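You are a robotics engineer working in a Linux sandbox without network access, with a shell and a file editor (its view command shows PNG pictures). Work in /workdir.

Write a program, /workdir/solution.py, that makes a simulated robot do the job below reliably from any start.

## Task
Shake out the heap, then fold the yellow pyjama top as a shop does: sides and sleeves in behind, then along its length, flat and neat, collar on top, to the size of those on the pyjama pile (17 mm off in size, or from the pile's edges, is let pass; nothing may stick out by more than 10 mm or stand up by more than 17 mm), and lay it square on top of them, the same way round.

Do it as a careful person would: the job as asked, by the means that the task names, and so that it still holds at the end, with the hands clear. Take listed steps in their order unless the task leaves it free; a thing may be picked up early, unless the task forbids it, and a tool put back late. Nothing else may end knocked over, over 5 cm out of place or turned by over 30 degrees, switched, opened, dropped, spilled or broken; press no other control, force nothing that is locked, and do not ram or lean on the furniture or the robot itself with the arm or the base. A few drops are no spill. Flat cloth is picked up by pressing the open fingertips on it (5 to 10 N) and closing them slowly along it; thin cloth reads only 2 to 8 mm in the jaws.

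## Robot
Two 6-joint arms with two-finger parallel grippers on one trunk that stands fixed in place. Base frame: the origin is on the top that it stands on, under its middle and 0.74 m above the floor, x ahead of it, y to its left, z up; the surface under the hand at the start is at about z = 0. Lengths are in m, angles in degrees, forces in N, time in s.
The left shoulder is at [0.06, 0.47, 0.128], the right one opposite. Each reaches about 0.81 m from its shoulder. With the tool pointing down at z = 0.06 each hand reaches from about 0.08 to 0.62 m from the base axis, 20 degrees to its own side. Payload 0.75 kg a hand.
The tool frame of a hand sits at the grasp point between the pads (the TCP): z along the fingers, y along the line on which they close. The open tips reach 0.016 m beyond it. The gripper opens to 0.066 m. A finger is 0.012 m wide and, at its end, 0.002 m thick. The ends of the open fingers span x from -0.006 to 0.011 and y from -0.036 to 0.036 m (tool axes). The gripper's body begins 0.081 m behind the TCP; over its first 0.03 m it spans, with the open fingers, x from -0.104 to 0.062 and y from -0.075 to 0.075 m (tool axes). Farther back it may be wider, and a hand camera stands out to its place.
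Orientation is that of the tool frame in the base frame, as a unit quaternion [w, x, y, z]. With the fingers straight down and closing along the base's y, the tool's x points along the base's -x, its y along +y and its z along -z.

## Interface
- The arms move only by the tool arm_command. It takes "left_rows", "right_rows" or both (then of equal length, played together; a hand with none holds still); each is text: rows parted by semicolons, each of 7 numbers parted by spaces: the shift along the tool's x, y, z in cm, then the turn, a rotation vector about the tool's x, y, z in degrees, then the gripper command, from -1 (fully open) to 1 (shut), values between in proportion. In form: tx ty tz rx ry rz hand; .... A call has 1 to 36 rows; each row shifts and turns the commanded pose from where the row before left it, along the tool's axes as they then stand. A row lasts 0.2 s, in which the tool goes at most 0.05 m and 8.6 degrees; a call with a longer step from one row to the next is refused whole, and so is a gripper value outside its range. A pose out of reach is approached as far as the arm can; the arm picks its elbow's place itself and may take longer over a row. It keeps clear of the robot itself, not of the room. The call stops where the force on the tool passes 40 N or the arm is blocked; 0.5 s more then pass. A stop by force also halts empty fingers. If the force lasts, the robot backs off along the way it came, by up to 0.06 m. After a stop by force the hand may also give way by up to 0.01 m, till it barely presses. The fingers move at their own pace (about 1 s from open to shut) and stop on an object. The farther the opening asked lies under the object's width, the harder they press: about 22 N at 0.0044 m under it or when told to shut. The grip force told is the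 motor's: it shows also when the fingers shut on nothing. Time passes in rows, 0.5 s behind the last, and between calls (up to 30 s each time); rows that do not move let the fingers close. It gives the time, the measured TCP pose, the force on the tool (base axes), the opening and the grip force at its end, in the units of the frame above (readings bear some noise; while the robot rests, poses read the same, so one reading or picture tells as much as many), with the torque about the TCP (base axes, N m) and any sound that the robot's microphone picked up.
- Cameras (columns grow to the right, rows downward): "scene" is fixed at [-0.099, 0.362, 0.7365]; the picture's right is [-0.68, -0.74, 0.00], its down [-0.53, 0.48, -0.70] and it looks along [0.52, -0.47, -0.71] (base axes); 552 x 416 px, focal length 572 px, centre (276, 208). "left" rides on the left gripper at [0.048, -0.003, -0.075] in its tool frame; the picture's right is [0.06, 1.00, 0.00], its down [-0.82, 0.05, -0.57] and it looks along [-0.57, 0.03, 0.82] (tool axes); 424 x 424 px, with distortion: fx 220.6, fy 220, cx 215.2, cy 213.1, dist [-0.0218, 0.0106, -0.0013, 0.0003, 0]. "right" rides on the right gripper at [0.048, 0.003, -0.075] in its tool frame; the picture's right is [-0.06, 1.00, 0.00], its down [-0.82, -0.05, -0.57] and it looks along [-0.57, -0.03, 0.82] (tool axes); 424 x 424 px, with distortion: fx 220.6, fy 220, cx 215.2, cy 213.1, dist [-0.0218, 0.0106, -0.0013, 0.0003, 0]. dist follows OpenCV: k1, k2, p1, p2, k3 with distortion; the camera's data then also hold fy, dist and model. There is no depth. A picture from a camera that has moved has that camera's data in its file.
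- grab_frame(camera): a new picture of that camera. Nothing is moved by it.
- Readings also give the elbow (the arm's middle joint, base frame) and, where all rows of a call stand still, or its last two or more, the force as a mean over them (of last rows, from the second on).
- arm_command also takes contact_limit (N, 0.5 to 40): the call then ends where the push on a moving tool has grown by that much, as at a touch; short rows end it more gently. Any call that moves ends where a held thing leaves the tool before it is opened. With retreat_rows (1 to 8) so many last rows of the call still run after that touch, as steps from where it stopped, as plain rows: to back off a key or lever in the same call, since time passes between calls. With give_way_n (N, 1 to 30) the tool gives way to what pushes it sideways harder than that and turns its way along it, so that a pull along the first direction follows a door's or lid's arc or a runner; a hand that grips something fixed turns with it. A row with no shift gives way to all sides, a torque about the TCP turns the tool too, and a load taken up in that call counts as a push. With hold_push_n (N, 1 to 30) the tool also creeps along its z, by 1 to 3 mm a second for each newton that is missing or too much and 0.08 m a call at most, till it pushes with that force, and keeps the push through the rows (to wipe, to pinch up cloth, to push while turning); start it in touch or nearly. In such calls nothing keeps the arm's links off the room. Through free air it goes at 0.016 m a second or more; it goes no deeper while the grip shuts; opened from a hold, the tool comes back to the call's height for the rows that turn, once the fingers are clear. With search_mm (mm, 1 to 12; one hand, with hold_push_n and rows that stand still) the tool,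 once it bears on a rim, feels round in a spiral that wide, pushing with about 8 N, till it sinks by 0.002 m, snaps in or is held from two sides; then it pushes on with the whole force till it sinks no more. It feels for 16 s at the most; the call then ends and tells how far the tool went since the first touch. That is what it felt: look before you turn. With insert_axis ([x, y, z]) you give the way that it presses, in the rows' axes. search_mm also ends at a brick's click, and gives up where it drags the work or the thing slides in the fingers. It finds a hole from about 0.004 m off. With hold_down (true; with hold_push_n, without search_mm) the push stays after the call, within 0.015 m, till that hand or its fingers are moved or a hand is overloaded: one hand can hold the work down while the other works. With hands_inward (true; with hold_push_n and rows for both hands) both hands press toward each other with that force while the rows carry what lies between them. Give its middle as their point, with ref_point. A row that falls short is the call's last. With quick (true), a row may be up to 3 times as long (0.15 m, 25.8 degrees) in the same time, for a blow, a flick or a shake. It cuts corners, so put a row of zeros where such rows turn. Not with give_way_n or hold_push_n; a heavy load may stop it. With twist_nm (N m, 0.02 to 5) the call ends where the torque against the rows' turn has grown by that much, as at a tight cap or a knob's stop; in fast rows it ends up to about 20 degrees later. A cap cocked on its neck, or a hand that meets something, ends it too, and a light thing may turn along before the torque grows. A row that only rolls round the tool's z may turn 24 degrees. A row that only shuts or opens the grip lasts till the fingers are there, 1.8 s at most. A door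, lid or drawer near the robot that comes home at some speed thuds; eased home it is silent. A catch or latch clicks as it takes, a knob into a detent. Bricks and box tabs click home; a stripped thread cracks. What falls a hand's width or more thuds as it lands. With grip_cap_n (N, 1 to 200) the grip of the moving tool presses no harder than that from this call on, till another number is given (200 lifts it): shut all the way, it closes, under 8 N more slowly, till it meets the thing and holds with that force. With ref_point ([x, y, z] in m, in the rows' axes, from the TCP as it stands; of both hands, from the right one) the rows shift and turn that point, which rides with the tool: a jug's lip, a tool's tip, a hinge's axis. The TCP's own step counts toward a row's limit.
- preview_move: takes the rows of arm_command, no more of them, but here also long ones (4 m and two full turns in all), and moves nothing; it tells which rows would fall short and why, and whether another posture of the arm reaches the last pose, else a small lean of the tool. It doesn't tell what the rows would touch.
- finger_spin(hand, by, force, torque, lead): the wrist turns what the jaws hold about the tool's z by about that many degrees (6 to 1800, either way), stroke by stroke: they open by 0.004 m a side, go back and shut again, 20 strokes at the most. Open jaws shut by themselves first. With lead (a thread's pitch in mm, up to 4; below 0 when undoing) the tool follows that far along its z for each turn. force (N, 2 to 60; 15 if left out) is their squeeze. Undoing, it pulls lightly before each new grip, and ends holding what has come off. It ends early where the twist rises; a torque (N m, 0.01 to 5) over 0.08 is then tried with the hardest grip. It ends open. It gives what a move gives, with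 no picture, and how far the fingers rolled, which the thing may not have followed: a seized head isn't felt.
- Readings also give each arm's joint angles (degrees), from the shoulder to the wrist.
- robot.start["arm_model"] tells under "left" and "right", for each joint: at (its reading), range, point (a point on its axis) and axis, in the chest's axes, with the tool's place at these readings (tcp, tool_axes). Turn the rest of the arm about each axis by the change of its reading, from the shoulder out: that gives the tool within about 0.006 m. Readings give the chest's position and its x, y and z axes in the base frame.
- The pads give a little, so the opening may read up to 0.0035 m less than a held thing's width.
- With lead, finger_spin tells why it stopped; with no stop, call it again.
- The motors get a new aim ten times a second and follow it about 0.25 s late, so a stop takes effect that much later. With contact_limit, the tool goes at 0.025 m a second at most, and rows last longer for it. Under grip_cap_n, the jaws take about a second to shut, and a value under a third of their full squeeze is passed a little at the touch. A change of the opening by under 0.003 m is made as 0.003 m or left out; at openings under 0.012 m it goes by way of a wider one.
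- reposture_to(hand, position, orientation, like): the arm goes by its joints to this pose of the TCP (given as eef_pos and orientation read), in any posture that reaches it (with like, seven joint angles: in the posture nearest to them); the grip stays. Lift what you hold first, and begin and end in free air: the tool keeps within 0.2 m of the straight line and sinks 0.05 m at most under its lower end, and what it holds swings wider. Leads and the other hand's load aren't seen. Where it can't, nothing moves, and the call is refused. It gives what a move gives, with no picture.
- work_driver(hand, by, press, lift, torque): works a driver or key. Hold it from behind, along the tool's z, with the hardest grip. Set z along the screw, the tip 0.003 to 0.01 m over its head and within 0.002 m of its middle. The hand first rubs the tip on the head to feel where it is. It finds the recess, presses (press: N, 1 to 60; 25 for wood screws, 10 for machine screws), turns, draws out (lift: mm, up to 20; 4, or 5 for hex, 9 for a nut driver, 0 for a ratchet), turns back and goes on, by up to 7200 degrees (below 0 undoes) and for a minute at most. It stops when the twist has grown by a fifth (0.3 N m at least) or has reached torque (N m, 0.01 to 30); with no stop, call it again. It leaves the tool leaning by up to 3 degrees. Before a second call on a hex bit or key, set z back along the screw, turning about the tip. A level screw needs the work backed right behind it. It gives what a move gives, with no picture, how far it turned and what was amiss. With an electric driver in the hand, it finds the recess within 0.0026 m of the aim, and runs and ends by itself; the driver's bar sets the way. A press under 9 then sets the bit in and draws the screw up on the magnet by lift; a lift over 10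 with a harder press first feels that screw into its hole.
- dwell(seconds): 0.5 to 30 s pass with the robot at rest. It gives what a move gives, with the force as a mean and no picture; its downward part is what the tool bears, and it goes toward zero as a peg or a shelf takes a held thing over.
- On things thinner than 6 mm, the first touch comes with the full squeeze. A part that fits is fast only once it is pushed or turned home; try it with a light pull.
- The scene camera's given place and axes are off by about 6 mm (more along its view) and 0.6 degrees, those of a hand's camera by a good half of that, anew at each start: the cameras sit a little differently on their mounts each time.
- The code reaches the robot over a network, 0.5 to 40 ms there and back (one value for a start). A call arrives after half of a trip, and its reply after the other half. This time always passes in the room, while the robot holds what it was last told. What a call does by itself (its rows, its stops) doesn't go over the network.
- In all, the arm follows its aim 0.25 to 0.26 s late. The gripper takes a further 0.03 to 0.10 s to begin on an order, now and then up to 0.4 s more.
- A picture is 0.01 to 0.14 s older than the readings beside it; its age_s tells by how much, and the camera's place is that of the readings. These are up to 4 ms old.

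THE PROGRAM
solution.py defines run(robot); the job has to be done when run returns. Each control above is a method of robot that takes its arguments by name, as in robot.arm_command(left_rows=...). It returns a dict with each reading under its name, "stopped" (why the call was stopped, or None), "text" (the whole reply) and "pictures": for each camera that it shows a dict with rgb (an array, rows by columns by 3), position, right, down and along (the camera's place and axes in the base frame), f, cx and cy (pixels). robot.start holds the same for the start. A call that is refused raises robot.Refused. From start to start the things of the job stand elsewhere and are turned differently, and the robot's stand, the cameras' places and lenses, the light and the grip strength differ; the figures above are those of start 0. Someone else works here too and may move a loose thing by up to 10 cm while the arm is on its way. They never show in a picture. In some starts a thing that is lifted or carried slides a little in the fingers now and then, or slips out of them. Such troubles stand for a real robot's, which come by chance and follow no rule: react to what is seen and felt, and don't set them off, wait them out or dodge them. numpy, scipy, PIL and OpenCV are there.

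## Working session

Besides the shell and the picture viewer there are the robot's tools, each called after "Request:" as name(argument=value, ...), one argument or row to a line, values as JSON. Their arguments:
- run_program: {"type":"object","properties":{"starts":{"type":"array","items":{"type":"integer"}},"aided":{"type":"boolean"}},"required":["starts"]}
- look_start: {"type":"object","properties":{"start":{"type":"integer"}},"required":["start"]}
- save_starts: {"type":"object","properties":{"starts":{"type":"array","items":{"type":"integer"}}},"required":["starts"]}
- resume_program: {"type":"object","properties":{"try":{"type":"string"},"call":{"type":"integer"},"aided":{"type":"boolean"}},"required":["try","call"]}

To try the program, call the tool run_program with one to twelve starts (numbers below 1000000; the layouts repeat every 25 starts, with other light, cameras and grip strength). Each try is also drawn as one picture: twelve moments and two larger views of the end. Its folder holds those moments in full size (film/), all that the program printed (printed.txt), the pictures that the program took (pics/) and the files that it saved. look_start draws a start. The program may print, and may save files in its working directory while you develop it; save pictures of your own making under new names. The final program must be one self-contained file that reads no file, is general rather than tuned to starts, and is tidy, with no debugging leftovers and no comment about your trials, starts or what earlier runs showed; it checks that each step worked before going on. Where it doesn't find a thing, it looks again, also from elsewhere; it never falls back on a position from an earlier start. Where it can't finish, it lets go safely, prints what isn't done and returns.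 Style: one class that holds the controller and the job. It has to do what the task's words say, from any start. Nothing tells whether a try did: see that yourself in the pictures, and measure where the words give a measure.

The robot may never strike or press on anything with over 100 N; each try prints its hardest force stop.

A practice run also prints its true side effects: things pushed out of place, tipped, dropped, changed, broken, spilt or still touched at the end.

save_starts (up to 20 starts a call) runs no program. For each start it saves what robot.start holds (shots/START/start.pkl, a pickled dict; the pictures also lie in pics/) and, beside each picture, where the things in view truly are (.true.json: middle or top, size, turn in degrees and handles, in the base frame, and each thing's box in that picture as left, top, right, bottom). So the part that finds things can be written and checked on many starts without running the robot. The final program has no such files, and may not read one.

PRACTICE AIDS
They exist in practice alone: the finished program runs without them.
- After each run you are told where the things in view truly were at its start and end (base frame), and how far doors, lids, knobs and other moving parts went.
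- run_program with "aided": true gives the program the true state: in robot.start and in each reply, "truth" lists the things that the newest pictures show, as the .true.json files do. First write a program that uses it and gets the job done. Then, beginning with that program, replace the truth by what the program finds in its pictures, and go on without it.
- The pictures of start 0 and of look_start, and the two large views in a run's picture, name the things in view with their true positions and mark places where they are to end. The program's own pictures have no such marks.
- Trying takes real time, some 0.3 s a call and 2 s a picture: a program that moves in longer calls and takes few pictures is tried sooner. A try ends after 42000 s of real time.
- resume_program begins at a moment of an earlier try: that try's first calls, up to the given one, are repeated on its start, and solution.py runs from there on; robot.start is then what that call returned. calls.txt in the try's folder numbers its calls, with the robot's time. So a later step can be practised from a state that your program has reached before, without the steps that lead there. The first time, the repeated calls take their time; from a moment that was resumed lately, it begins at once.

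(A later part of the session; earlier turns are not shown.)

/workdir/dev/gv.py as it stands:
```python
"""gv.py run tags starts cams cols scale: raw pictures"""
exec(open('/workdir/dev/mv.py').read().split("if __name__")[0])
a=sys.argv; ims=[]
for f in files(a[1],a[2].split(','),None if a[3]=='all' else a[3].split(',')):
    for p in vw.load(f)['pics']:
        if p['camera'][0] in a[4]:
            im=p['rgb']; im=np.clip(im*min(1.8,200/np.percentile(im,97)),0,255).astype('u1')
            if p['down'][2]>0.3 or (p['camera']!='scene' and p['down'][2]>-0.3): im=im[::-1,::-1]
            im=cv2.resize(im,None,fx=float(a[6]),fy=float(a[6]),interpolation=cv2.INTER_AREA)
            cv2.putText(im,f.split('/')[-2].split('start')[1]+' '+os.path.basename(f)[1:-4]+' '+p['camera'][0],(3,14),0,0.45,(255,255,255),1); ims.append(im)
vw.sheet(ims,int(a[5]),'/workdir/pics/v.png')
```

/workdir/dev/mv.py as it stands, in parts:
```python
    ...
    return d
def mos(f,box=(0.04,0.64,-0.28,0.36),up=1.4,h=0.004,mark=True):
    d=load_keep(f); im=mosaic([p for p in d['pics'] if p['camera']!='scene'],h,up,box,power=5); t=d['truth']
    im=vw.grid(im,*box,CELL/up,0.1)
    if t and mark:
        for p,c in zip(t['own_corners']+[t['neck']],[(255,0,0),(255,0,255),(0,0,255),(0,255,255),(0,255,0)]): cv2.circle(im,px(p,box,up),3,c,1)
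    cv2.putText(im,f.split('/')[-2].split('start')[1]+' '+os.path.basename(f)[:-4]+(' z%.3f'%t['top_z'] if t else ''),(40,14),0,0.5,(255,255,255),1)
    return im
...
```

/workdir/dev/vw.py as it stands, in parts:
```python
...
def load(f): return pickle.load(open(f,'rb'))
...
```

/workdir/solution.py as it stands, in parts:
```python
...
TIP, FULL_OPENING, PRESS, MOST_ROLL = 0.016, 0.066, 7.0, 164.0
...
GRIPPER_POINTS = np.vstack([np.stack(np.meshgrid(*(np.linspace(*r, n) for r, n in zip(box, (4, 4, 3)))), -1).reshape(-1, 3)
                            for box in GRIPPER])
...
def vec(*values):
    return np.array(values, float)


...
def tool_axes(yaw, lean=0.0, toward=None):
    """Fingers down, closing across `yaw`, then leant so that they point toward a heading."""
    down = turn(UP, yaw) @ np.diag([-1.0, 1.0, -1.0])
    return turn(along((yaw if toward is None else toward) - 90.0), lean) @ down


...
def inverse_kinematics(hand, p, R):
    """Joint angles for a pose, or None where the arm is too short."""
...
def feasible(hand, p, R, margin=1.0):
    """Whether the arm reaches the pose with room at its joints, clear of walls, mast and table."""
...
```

View /workdir/pics/v.png

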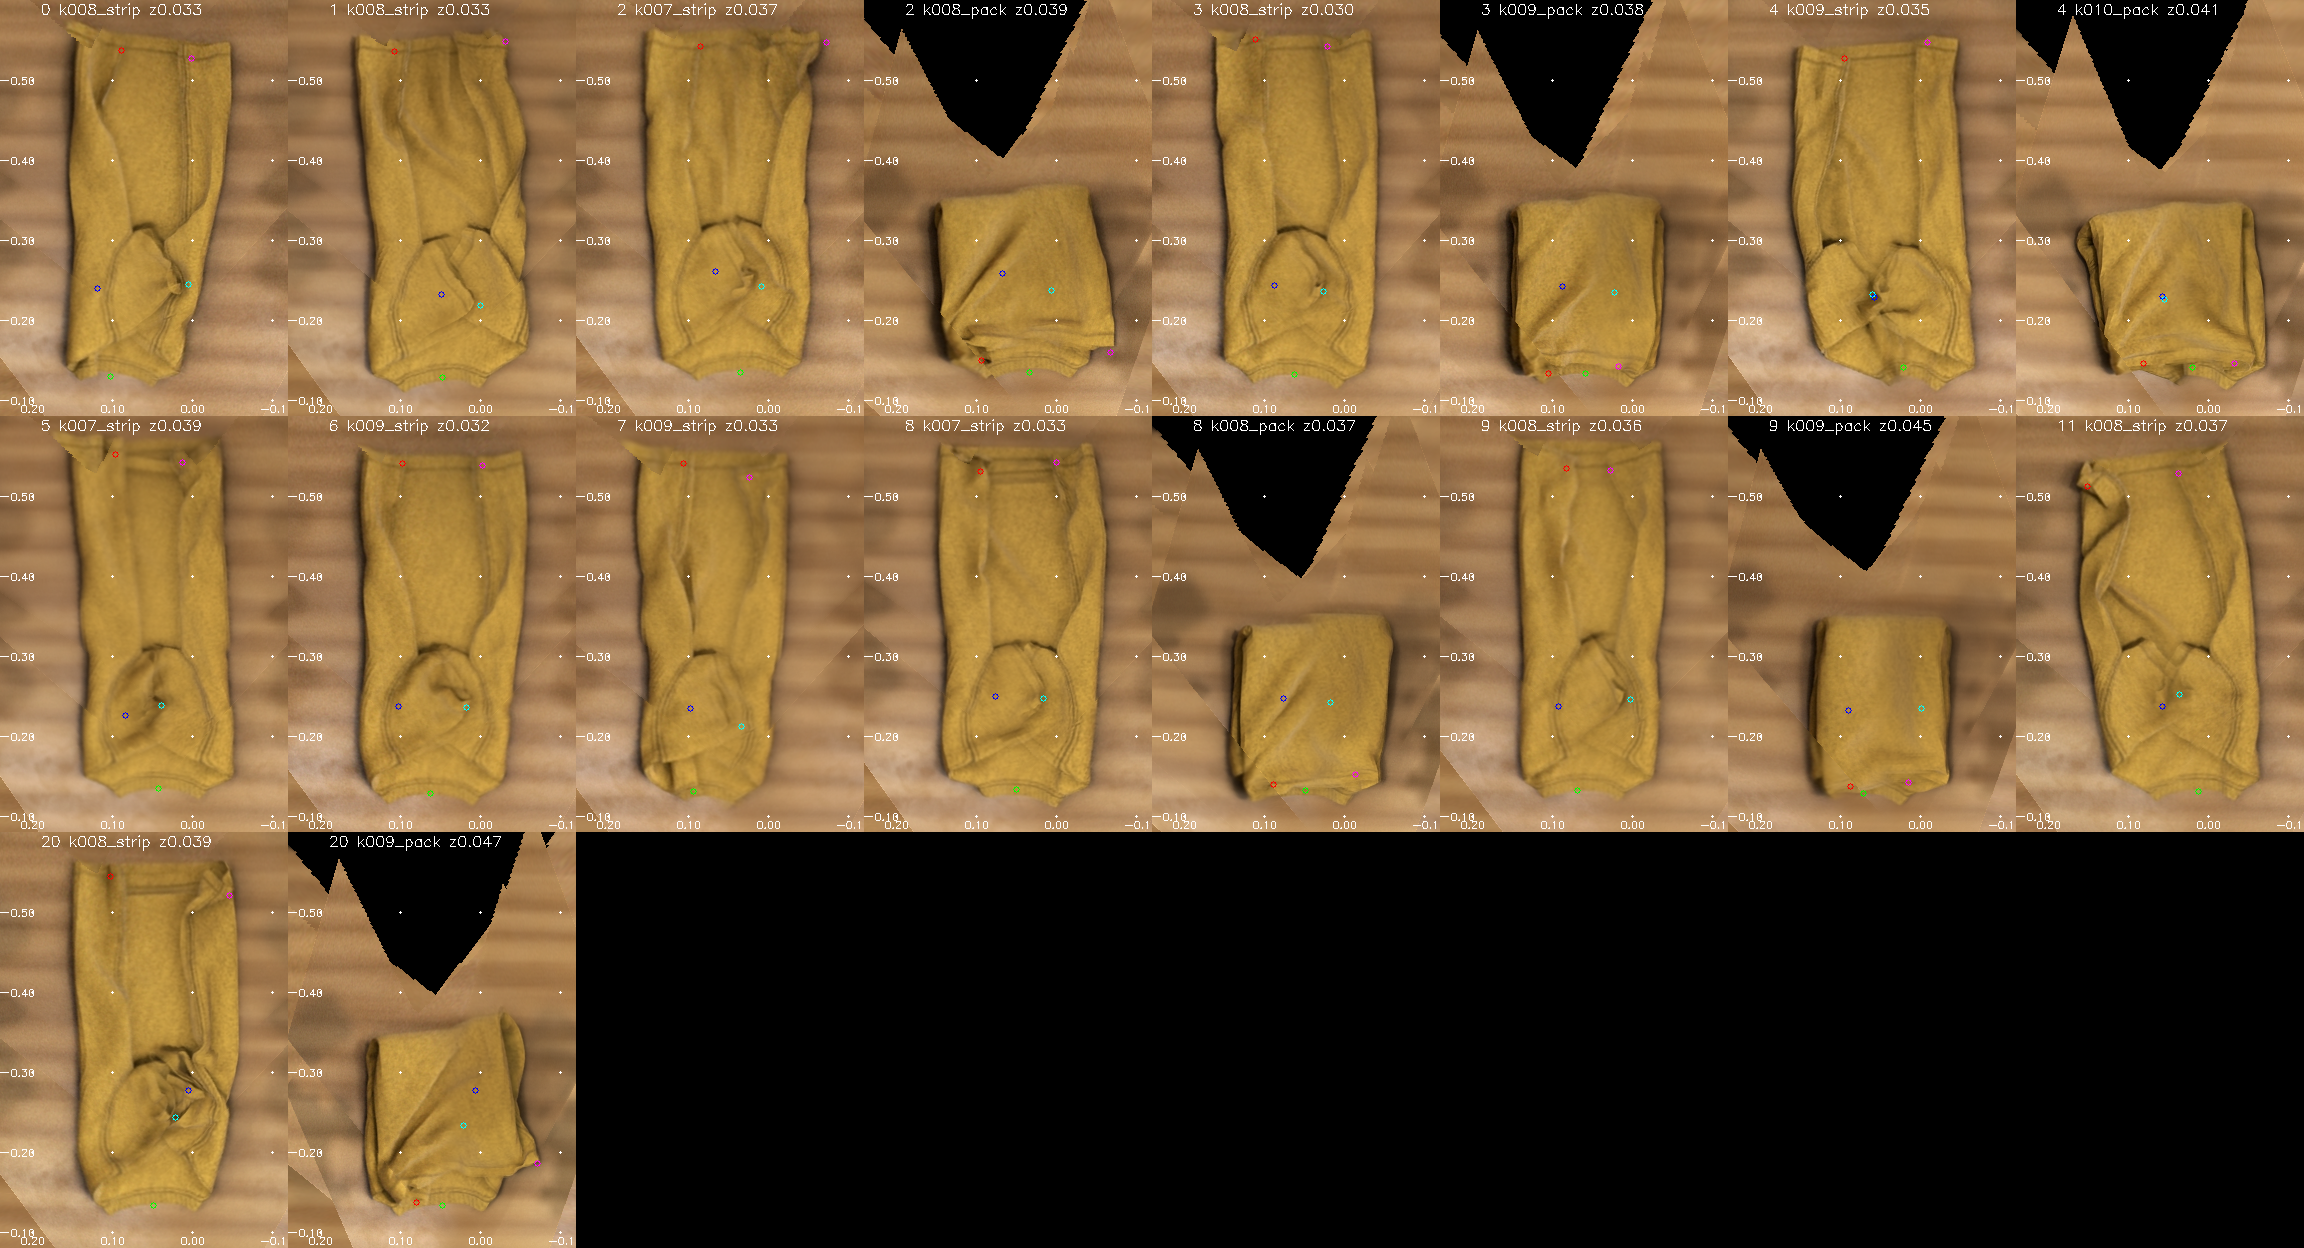

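```bash
cd /workdir; python3 dev/gv.py 015 g_pack_up,g_pack_over,g_pack_down 2,4,8,9,20 s 3 0.8; cp pics/v.png pics/v1.png; sed -i 's/def mos(f,box=(0.04,0.64,-0.28,0.36),up=1.4,h=0.004,mark=True):/def mos(f,box=(0.04,0.64,-0.28,0.36),up=1.4,h=0.004,mark=True):\n    h={"laid":0.06,"final":0.06,"pile":0.04,"pack":0.02,"strip":0.012}.get(os.path.basename(f)[5:-4],h)/' dev/mv.py; python3 dev/mv.py 015 laid 2,4,8,9,20 5 2 "(0.1,0.65,-0.4,0.0)"; grep -h "PINCH pack\|roll" runs/015_start{2,4,8,9,20}/log.txt | grep -v style | cut -c1-100
```

```text
[332.5 1937 #225] PINCH pack left (0.036, 0.056, 1, 8, 7) 0 0.0083
[336.9 2014 #227] PINCH pack right (0.036, 0.056, 1, 8, 7) 0 0.0075
[342.3 2086 #235] roll 30
[380.1 2131 #262] PINCH pack left (0.02, 0.04, 1, 3, 7) 0 0.0038
[389.2 2292 #264] PINCH pack right (0.02, 0.04, 1, 3, 7) 0 0.0066
[394.2 2350 #272] roll 30
[342.2 2068 #225] PINCH pack left (0.026, 0.044, 1, 6, 7) 0 0.0078
[346.4 2135 #227] PINCH pack right (0.026, 0.044, 1, 6, 7) 0 0.0066
[352.2 2224 #235] roll 30
[359.9 2188 #242] PINCH pack left (0.026, 0.044, 1, 6, 7) 0 0.0077
[369.0 2314 #244] PINCH pack right (0.026, 0.044, 1, 6, 7) 0 0.007
[374.5 2404 #252] roll 0
[372.4 2230 #243] PINCH pack left (0.02, 0.04, 1, 3, 7) 0 0.0041
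[376.8 2285 #245] PINCH pack right (0.02, 0.04, 1, 3, 7) 0 0.0061
[382.8 2399 #253] roll 0
```

View /workdir/pics/v1.png

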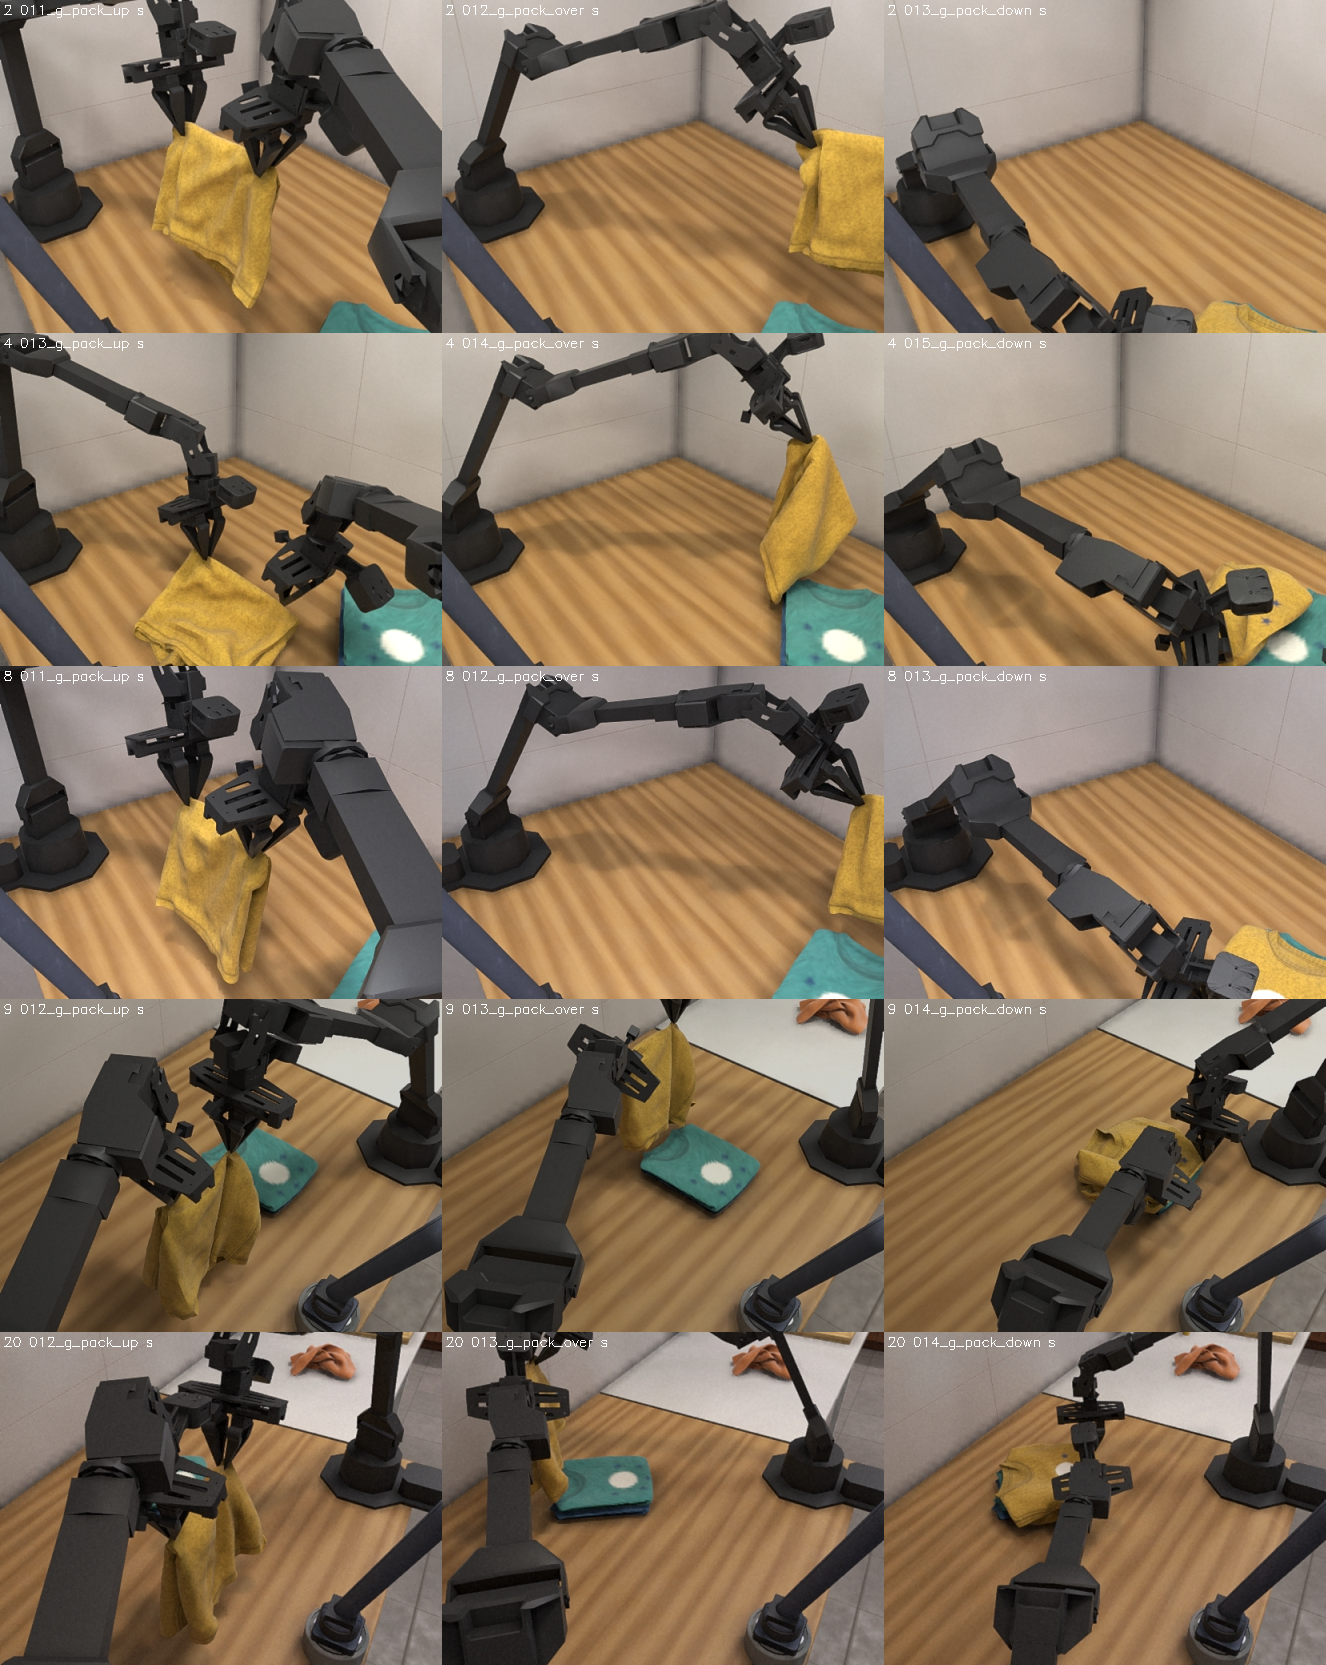

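View /workdir/pics/v.png

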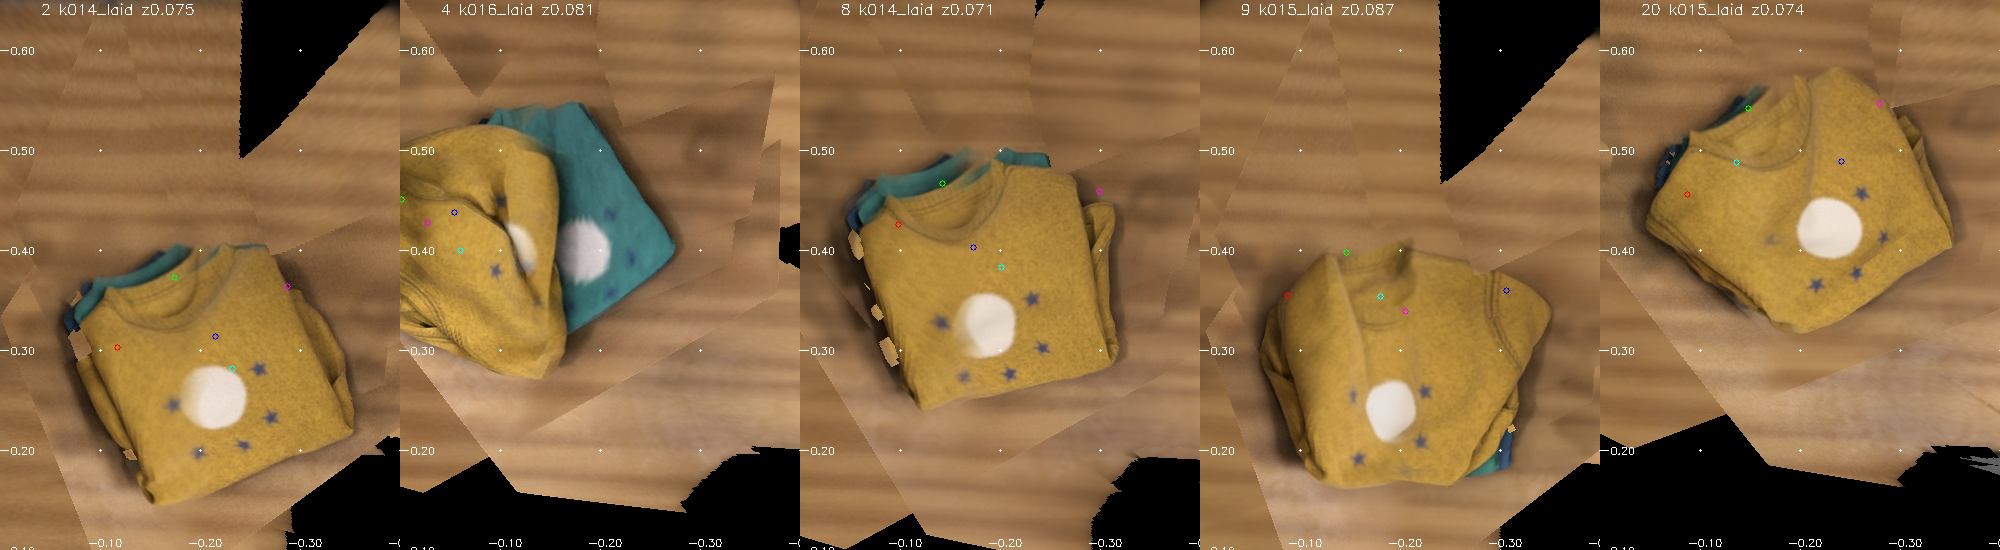

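```bash
cd /workdir
grep -h "\] strip {" runs/015_start{1,5,7,11,3,9}/log.txt | sed 's/array//; s/\([0-9]\.[0-9][0-9][0-9]\)[0-9]*/\1/g' | cut -c18-170; python3 - <<'E'
import pickle,glob,numpy as np
P=np.array([pickle.load(open(f,'rb'))['pictures']['scene']['position'] for f in glob.glob('/workdir/shots/*/start.pkl')]); print(len(P),P.min(0),P.max(0))
exec(open('/workdir/solution.py').read())
for spot_ in ((0.545,-0.02),(0.56,-0.02),(0.55,-0.05)):
  for yaw in (90,-90):
    out=[]
    for lean in range(-60,61,5):
        R=tool_axes(yaw,lean); p=vec(*spot_,0)-TIP*R[:,2]; q=inverse_kinematics('right',p,R)
        if q is not None: out.append((lean,feasible('right',p,R),q[2:].round().astype(int).tolist(),round(float((GRIPPER_POINTS@R.T+p)[48:,2].min()),3)))
    print(spot_,yaw,out[::2])
E
python3 dev/gv.py 015 strip 5 lr 6 0.9
```

```text
 strip {'middle': ([0.550, 0.061, 0.    ]), 'heading': -174.959, 'width': 0.194, 'fit': 0.913, 'length': 0.433}
 strip {'middle': ([0.568, 0.056, 0.   ]), 'heading': -177.789, 'width': 0.185, 'fit': 0.949, 'length': 0.443}
 strip {'middle': ([0.553, 0.065 , 0.    ]), 'heading': 178.521, 'width': 0.181, 'fit': 0.864, 'length': 0.438}
 strip {'middle': ([0.551 , 0.071, 0.    ]), 'heading': -173.557, 'width': 0.209, 'fit': 0.894, 'length': 0.435}
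 strip {'middle': ([0.553, 0.058, 0.    ]), 'heading': -179.059, 'width': 0.195, 'fit': 0.911, 'length': 0.435}
 strip {'middle': ([0.566, 0.050, 0.    ]), 'heading': 179.678, 'width': 0.182, 'fit': 0.969, 'length': 0.440}
25 [-0.6383 -0.4641  0.5364] [0.602  0.4771 0.8895]
(0.545, -0.02) 90 [(30, np.True_, [32, 26, 69, -61], 0.05), (40, np.True_, [47, 39, 58, -73], 0.032), (50, np.True_, [55, 55, 54, -88], 0.013), (60, np.False_, [60, 71, 54, -103], -0.007)]
(0.545, -0.02) -90 [(-60, np.False_, [60, 71, 54, 77], -0.06), (-50, np.False_, [55, 55, 54, 92], -0.034), (-40, np.False_, [47, 39, 58, 107], -0.007), (-30, np.True_, [32, 26, 69, 119], 0.021)]
(0.56, -0.02) 90 [(35, False, [29, 31, 68, -64], 0.041), (45, np.True_, [43, 45, 59, -78], 0.023), (55, np.False_, [51, 61, 55, -92], 0.003)]
(0.56, -0.02) -90 [(-60, np.False_, [54, 69, 55, 81], -0.06), (-50, np.False_, [48, 53, 56, 95], -0.034), (-40, np.False_, [38, 38, 62, 109], -0.007)]
(0.55, -0.05) 90 [(20, False, [19, 16, 82, -55], 0.067), (30, np.True_, [42, 28, 66, -66], 0.05), (40, np.True_, [53, 41, 58, -78], 0.032), (50, np.True_, [60, 57, 55, -92], 0.013), (60, np.False_, [64, 72, 55, -106], -0.007)]
(0.55, -0.05) -90 [(-60, np.False_, [64, 72, 55, 74], -0.06), (-50, np.False_, [60, 57, 55, 88], -0.034), (-40, np.False_, [53, 41, 58, 102], -0.007), (-30, np.True_, [42, 28, 66, 114], 0.021), (-20, False, [19, 16, 82, 125], 0.047)]
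```

View /workdir/pics/v.png

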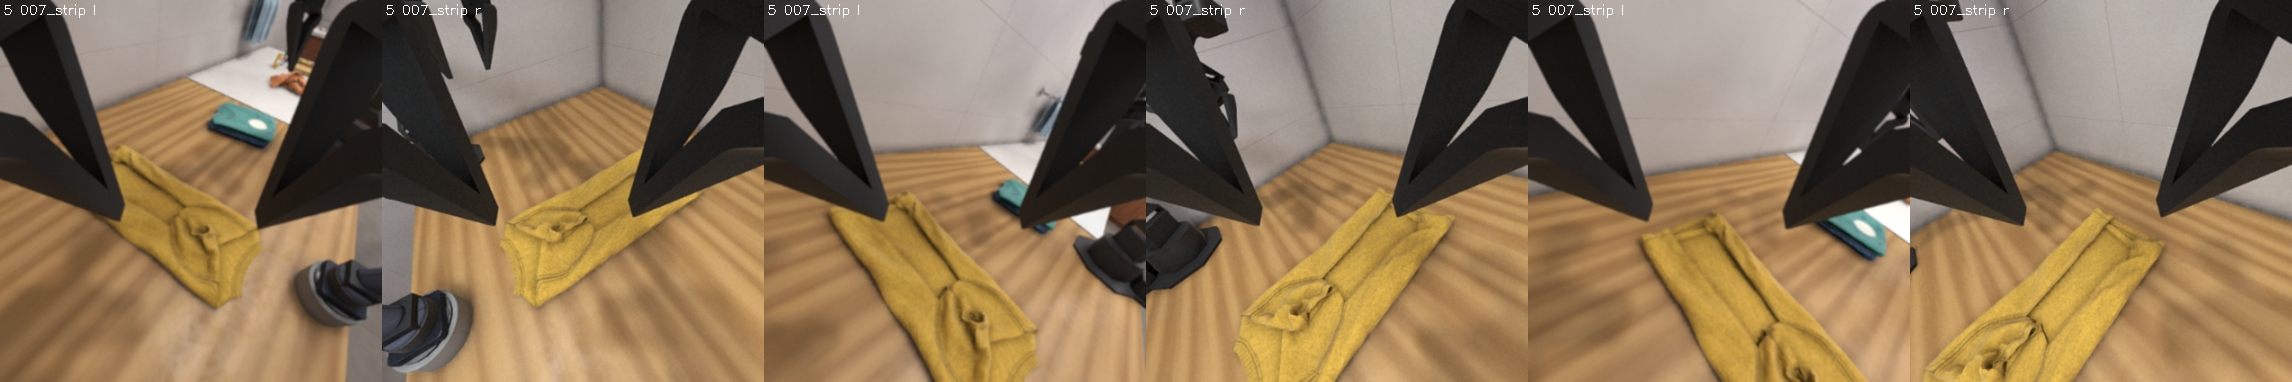

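```bash
cd /workdir; python3 - <<'E'
import pickle,glob,numpy as np,cv2
ims=[]
for n in range(25):
    s=pickle.load(open(f'/workdir/shots/{n}/start.pkl','rb')); p=s['pictures']['scene']; print(n,np.round(p['position'],2),end='; ')
    if p['position'][0]>0.05 or p['position'][0]<-0.45:
        im=cv2.resize(p['rgb'],(400,300),interpolation=cv2.INTER_AREA); cv2.putText(im,str(n),(5,20),0,0.7,(255,255,255),2); ims.append(im)
while len(ims)%4: ims.append(ims[0]*0)
cv2.imwrite('pics/v.png',np.vstack([np.hstack(ims[i:i+4]) for i in range(0,len(ims),4)])[...,::-1])
E
```

```text
0 [-0.1   0.36  0.74]; 1 [-0.08 -0.4   0.55]; 2 [-0.1  -0.42  0.56]; 3 [-0.29  0.24  0.72]; 4 [-0.12 -0.39  0.55]; 5 [-0.09  0.33  0.72]; 6 [-0.06 -0.31  0.67]; 7 [-0.04  0.48  0.7 ]; 8 [-0.06 -0.4   0.6 ]; 9 [-0.07  0.37  0.75]; 10 [-0.13  0.41  0.67]; 11 [-0.08 -0.43  0.59]; 12 [-0.08 -0.46  0.54]; 13 [0.6  0.16 0.76]; 14 [-0.09  0.39  0.68]; 15 [-0.06  0.43  0.69]; 16 [-0.07 -0.4   0.6 ]; 17 [-0.64  0.46  0.89]; 18 [-0.12  0.36  0.74]; 19 [-0.12  0.29  0.73]; 20 [-0.02  0.46  0.67]; 21 [ 0.06 -0.33  0.75]; 22 [-0.24  0.41  0.57]; 23 [-0.02 -0.43  0.61]; 24 [-0.07  0.36  0.75]; 
```

View /workdir/pics/v.png

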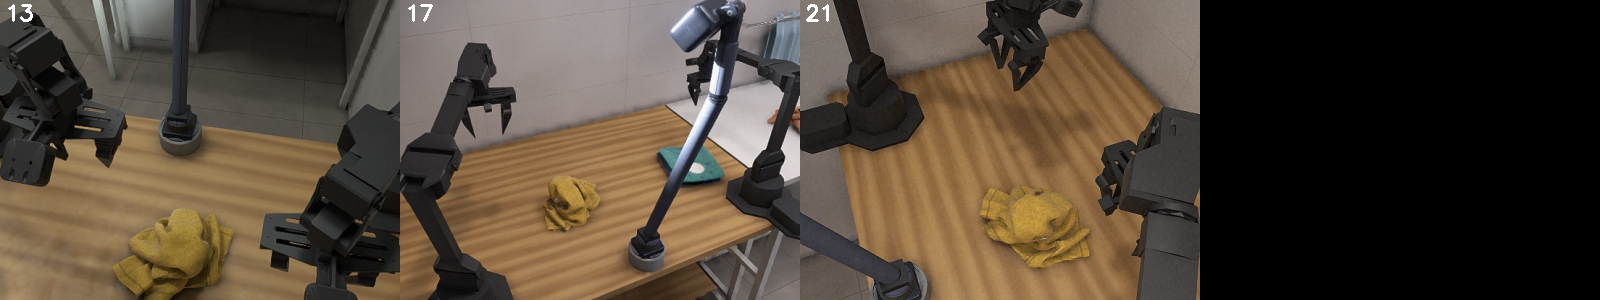

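```bash
cd /workdir; python3 dev/mv.py 015 sides all 6 1.5 "(0.08,0.6,-0.22,0.32)"; for s in 0 1 2 3 4 5 6 7 8 9 11 20; do echo $s $(grep -h "PINCH side\|PINCH cuff\|PINCH length" runs/015_start$s/log.txt | awk '{print substr($5,1,1) substr($6,1,1) ":" $NF*1000}'); done
```

```text
0 sr:3.3 sl:4.2 cr:3.3 cl:4.6 ll:6.4 lr:4.6
1 sr:3.6 sl:2.3 cr:2.3 cl:3.1
2 sr:2.4 sl:5.3 cr:1.9 cl:2.7 ll:3.9 lr:2.4
3 sr:2.4 sl:2.4 cr:1.9 cl:4.6 ll:5.7 lr:5.4
4 sr:4.8 sl:3.9 cr:2.6 cl:4.6 ll:4.8 lr:3.8
5 sr:5.7 sl:4.6 cr:2.3 cl:2.7
6 sr:2.2 sl:4.4 cr:2.4 cl:2 ll:3.7 lr:5.5
7 sr:2.5 sl:4.2 cr:2.5 cl:4.2 ll:3.6
8 sr:2.7 sl:2.3 cr:2 cl:2.7 ll:5.9 lr:3.1
9 sr:2.3 sl:2.2 cr:2.3 cl:3.1 ll:5.2 lr:3.1
11 sr:2.4 sl:3.4 cr:2.2 cl:2.7
20 sr:2 sl:2.3 cr:3.5 cl:2.3 ll:4.1 lr:3.2
```

View /workdir/pics/v.png

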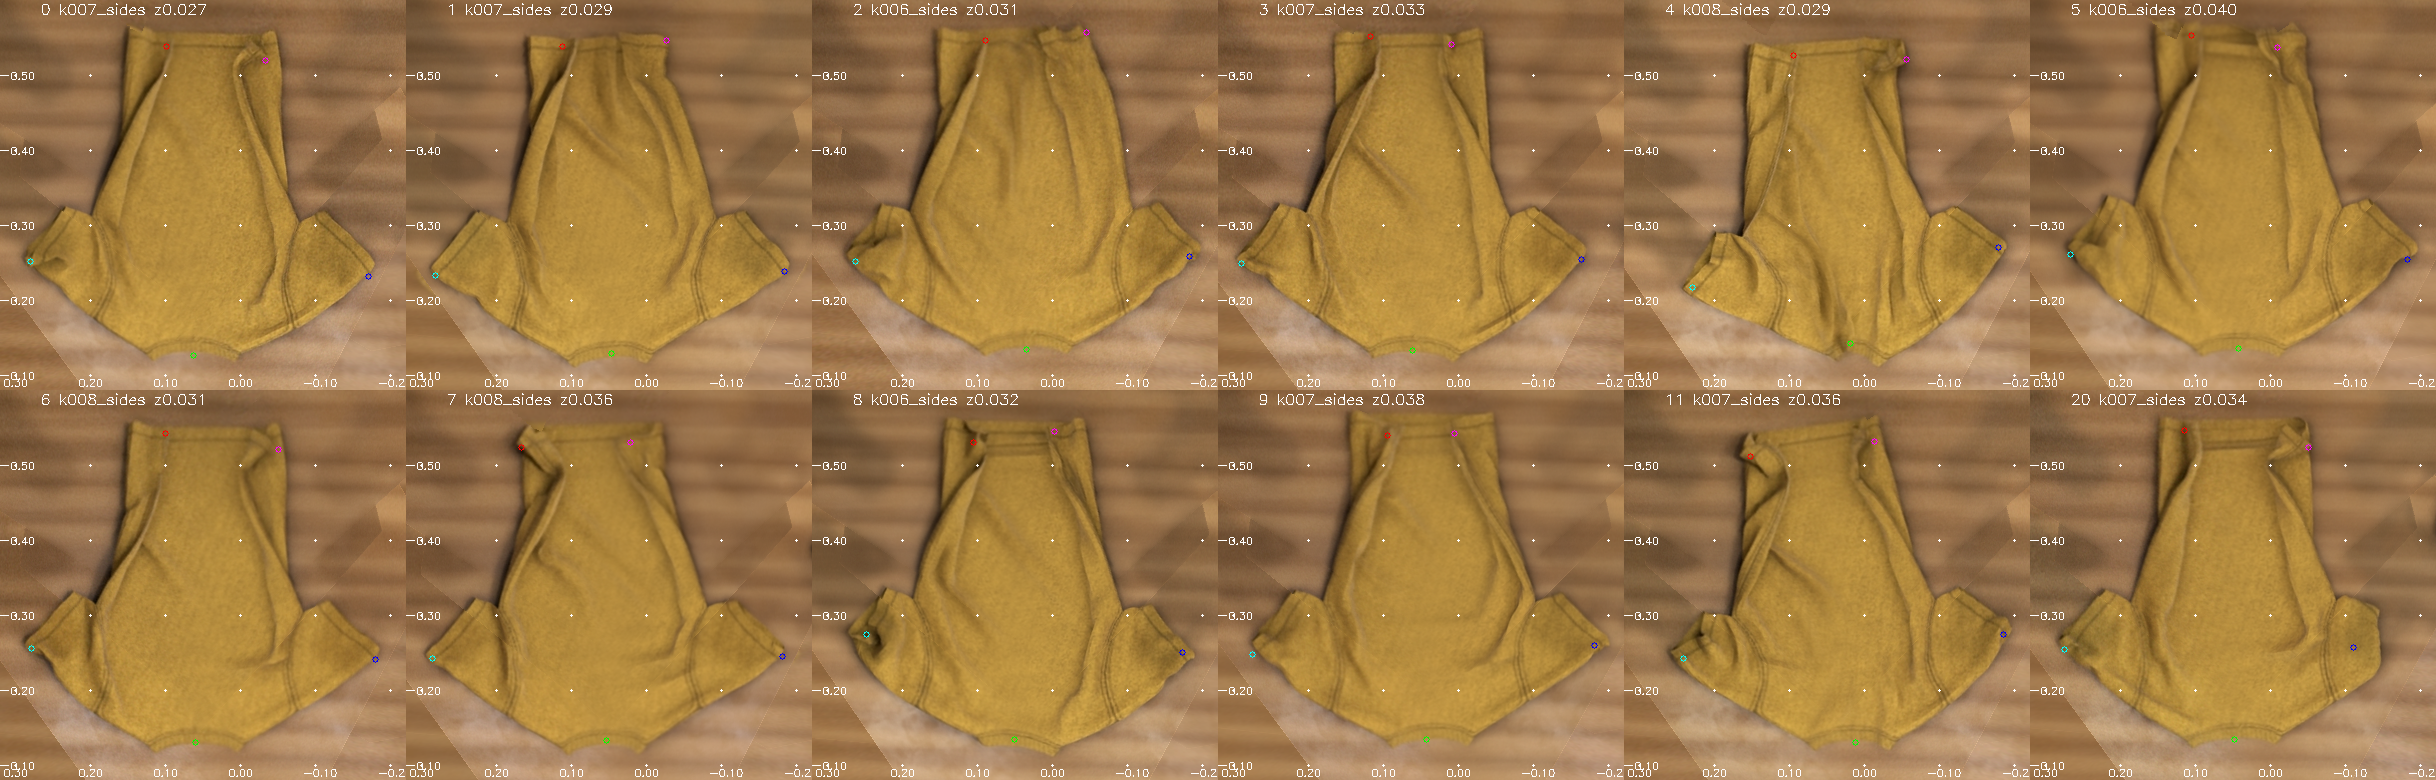

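```bash
cd /workdir; for s in 2 3 4 8 9 20; do echo $s; grep -h "\] pile {\|expected\|\] pack {" runs/015_start$s/log.txt | sed 's/array//; s/\([0-9]\.[0-9][0-9][0-9]\)[0-9]*/\1/g; s/^\[[^]]*\]//' | cut -c1-130; done; tail -12 runs/015_start3/log.txt | grep -A1 "line.*lay_on" | cut -c1-150; grep -B3 -A3 "force" runs/015_start9/log.txt | grep -v KEEP | cut -c1-260 | head; grep -A4 "PINCH pack right" runs/015_start4/log.txt | cut -c1-260
```

```text
2
 pile {'middle': ([ 0.392 , -0.426,  0.    ]), 'heading': 21.741, 'width': 0.187, 'fit': 0.980, 'length': 0.226}
 pack {'middle': ([0.353, 0.055, 0.    ]), 'heading': -173.348, 'width': 0.216, 'fit': 0.913, 'length': 0.230}
 expected (0.24, 0, 0) [ 0.303 -0.203  0.    ] 21.741
 pile {'middle': ([ 0.303, -0.200,  0.    ]), 'heading': 23.909, 'width': 0.185, 'fit': 0.977, 'length': 0.227}
3
 pile {'middle': ([ 0.264, -0.360,  0.    ]), 'heading': 31.923, 'width': 0.187, 'fit': 0.972, 'length': 0.229}
 pack {'middle': ([0.344, 0.059, 0.    ]), 'heading': -178.696, 'width': 0.199, 'fit': 0.910, 'length': 0.224}
 expected (0.18, -20, -24) [ 0.270 -0.181  0.    ] 11.923
 pile {'middle': ([ 0.219, -0.190,  0.    ]), 'heading': 14.764, 'width': 0.186, 'fit': 0.905, 'length': 0.228}
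4
 pile {'middle': ([ 0.452, -0.408,  0.    ]), 'heading': -25.748, 'width': 0.189, 'fit': 0.969, 'length': 0.230}
 pack {'middle': ([0.335, 0.050, 0.    ]), 'heading': -173.979, 'width': 0.220, 'fit': 0.931, 'length': 0.226}
 expected (0.285, 60, 0) [ 0.432 -0.137  0.    ] 34.251
 pile {'middle': ([ 0.438, -0.141,  0.    ]), 'heading': 35.931, 'width': 0.188, 'fit': 0.981, 'length': 0.228}
8
 pile {'middle': ([ 0.429, -0.409 ,  0.    ]), 'heading': 1.658, 'width': 0.191, 'fit': 0.948, 'length': 0.230}
 pack {'middle': ([0.338, 0.046, 0.    ]), 'heading': -176.780, 'width': 0.206, 'fit': 0.824, 'length': 0.221}
 expected (0.24, 15, 0) [ 0.391 -0.172  0.    ] 16.658
 pile {'middle': ([ 0.393, -0.176,  0.    ]), 'heading': 18.499, 'width': 0.188, 'fit': 0.981, 'length': 0.229}
9
 pile {'middle': ([ 0.284 , -0.356,  0.    ]), 'heading': -1.729, 'width': 0.189, 'fit': 0.976, 'length': 0.231}
 pack {'middle': ([0.343, 0.047, 0.    ]), 'heading': 177.834, 'width': 0.181, 'fit': 0.982, 'length': 0.223}
 expected (0.18, 0, 0) [ 0.289 -0.176  0.    ] -1.729
 pile {'middle': ([ 0.286, -0.205,  0.    ]), 'heading': -1.524, 'width': 0.190, 'fit': 0.923, 'length': 0.231}
20
 pile {'middle': ([ 0.454 , -0.343,  0.    ]), 'heading': -27.924, 'width': 0.186, 'fit': 0.972, 'length': 0.226}
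 pack {'middle': ([0.345, 0.047, 0.    ]), 'heading': -176.856, 'width': 0.208, 'fit': 0.808, 'length': 0.217}
 expected (0.165, 60, -12) [ 0.481 -0.188  0.    ] 32.075
 pile {'middle': ([ 0.463, -0.203,  0.    ]), 'heading': 34.348, 'width': 0.187, 'fit': 0.983, 'length': 0.225}
  File "solution.py", line 1010, in lay_on_pile
    paths = self.route([self.pair(spot(pile, fold + hang - 0.02, 0, top + hang - 0.02), span, axes, heading, pace=0.03),
[330.9 2026 #223]    8  l [0.328 0.319 0.321] e[-0. -0. -7.] F[-2.1, -0.2, -2.1] g0.0661 r [ 0.331 -0.319  0.315] e[  3.   0. -13.] F[-0.9, 0.9, -2.5] g0.0661 
[333.2 2027 #224]    9  r [ 0.281 -0.487  0.145] e[ 1. -0. -3.] F[2.8, -1.5, 0.2] g0.0661 
[334.7 2028 #225]    5  r [ 0.279 -0.488  0.009] e[-1. -1.  1.] F[1.1, 0.1, 2.0] g0.0661 
[337.1 2031 #226]    19  r [ 0.286 -0.415  0.009] e[0. 0. 0.] F[0.0, 0.7, 0.2] g0.0661 stopped in row 10 (right hand): the force on the tool passed its limit at 41 N (the readings are from after the stop); the commanded pose is now the measured one
[338.9 2034 #230]    6  r [ 0.284 -0.297  0.137] e[ -1.  -2. -11.] F[-0.2, 0.5, -2.2] g0.0661 
[338.9 2034 #230] expected (0.18, 0, 0) [ 0.2895 -0.1764  0.    ] -1.7290397475568682
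[389.2 2292 #264] PINCH pack right (0.02, 0.04, 1, 3, 7) 0 0.0066
[390.7 2311 #265]    9  l [0.263 0.127 0.091] e[0. 0. 0.] F[-0.1, -0.8, -2.0] g0.0036 r [ 0.282 -0.036  0.089] e[0. 0. 0.] F[0.6, 1.4, -3.7] g0.0 stopped in row 4 (right hand): the held thing left the tool; the commanded pose is now the measured one
[390.7 2313 #268] KEEP 13 g_pack_up {'centre': [0.229, 0.052, 0.023], 'corners': [[0.119, 0.127, 0.008], [0.155, -0.074, 0.008], [0.344, -0.026, 0.016], [0.271, 0.169, 0.076]], 'top_z': 0.103, 'own_corners': [[0.136, 0.087, 0.005], [0.145, -0.034, 0.018], [0.2
[394.2 2348 #269]    14  l [ 0.491 -0.003  0.293] e[-5.  1. -0.] F[-2.5, 3.2, -2.1] g0.0035 r [ 0.583 -0.133  0.296] e[-4. -2.  3.] F[-5.1, -3.9, -3.5] g0.0 
[394.2 2350 #272] KEEP 14 g_pack_over {'centre': [0.497, -0.014, 0.15], 'corners': [[0.403, -0.039, 0.036], [0.566, -0.073, 0.142], [0.551, 0.03, 0.127], [0.439, 0.026, 0.098]], 'top_z': 0.3, 'own_corners': [[0.505, 0.04, 0.106], [0.419, -0.028, 0.013], [0.445
```

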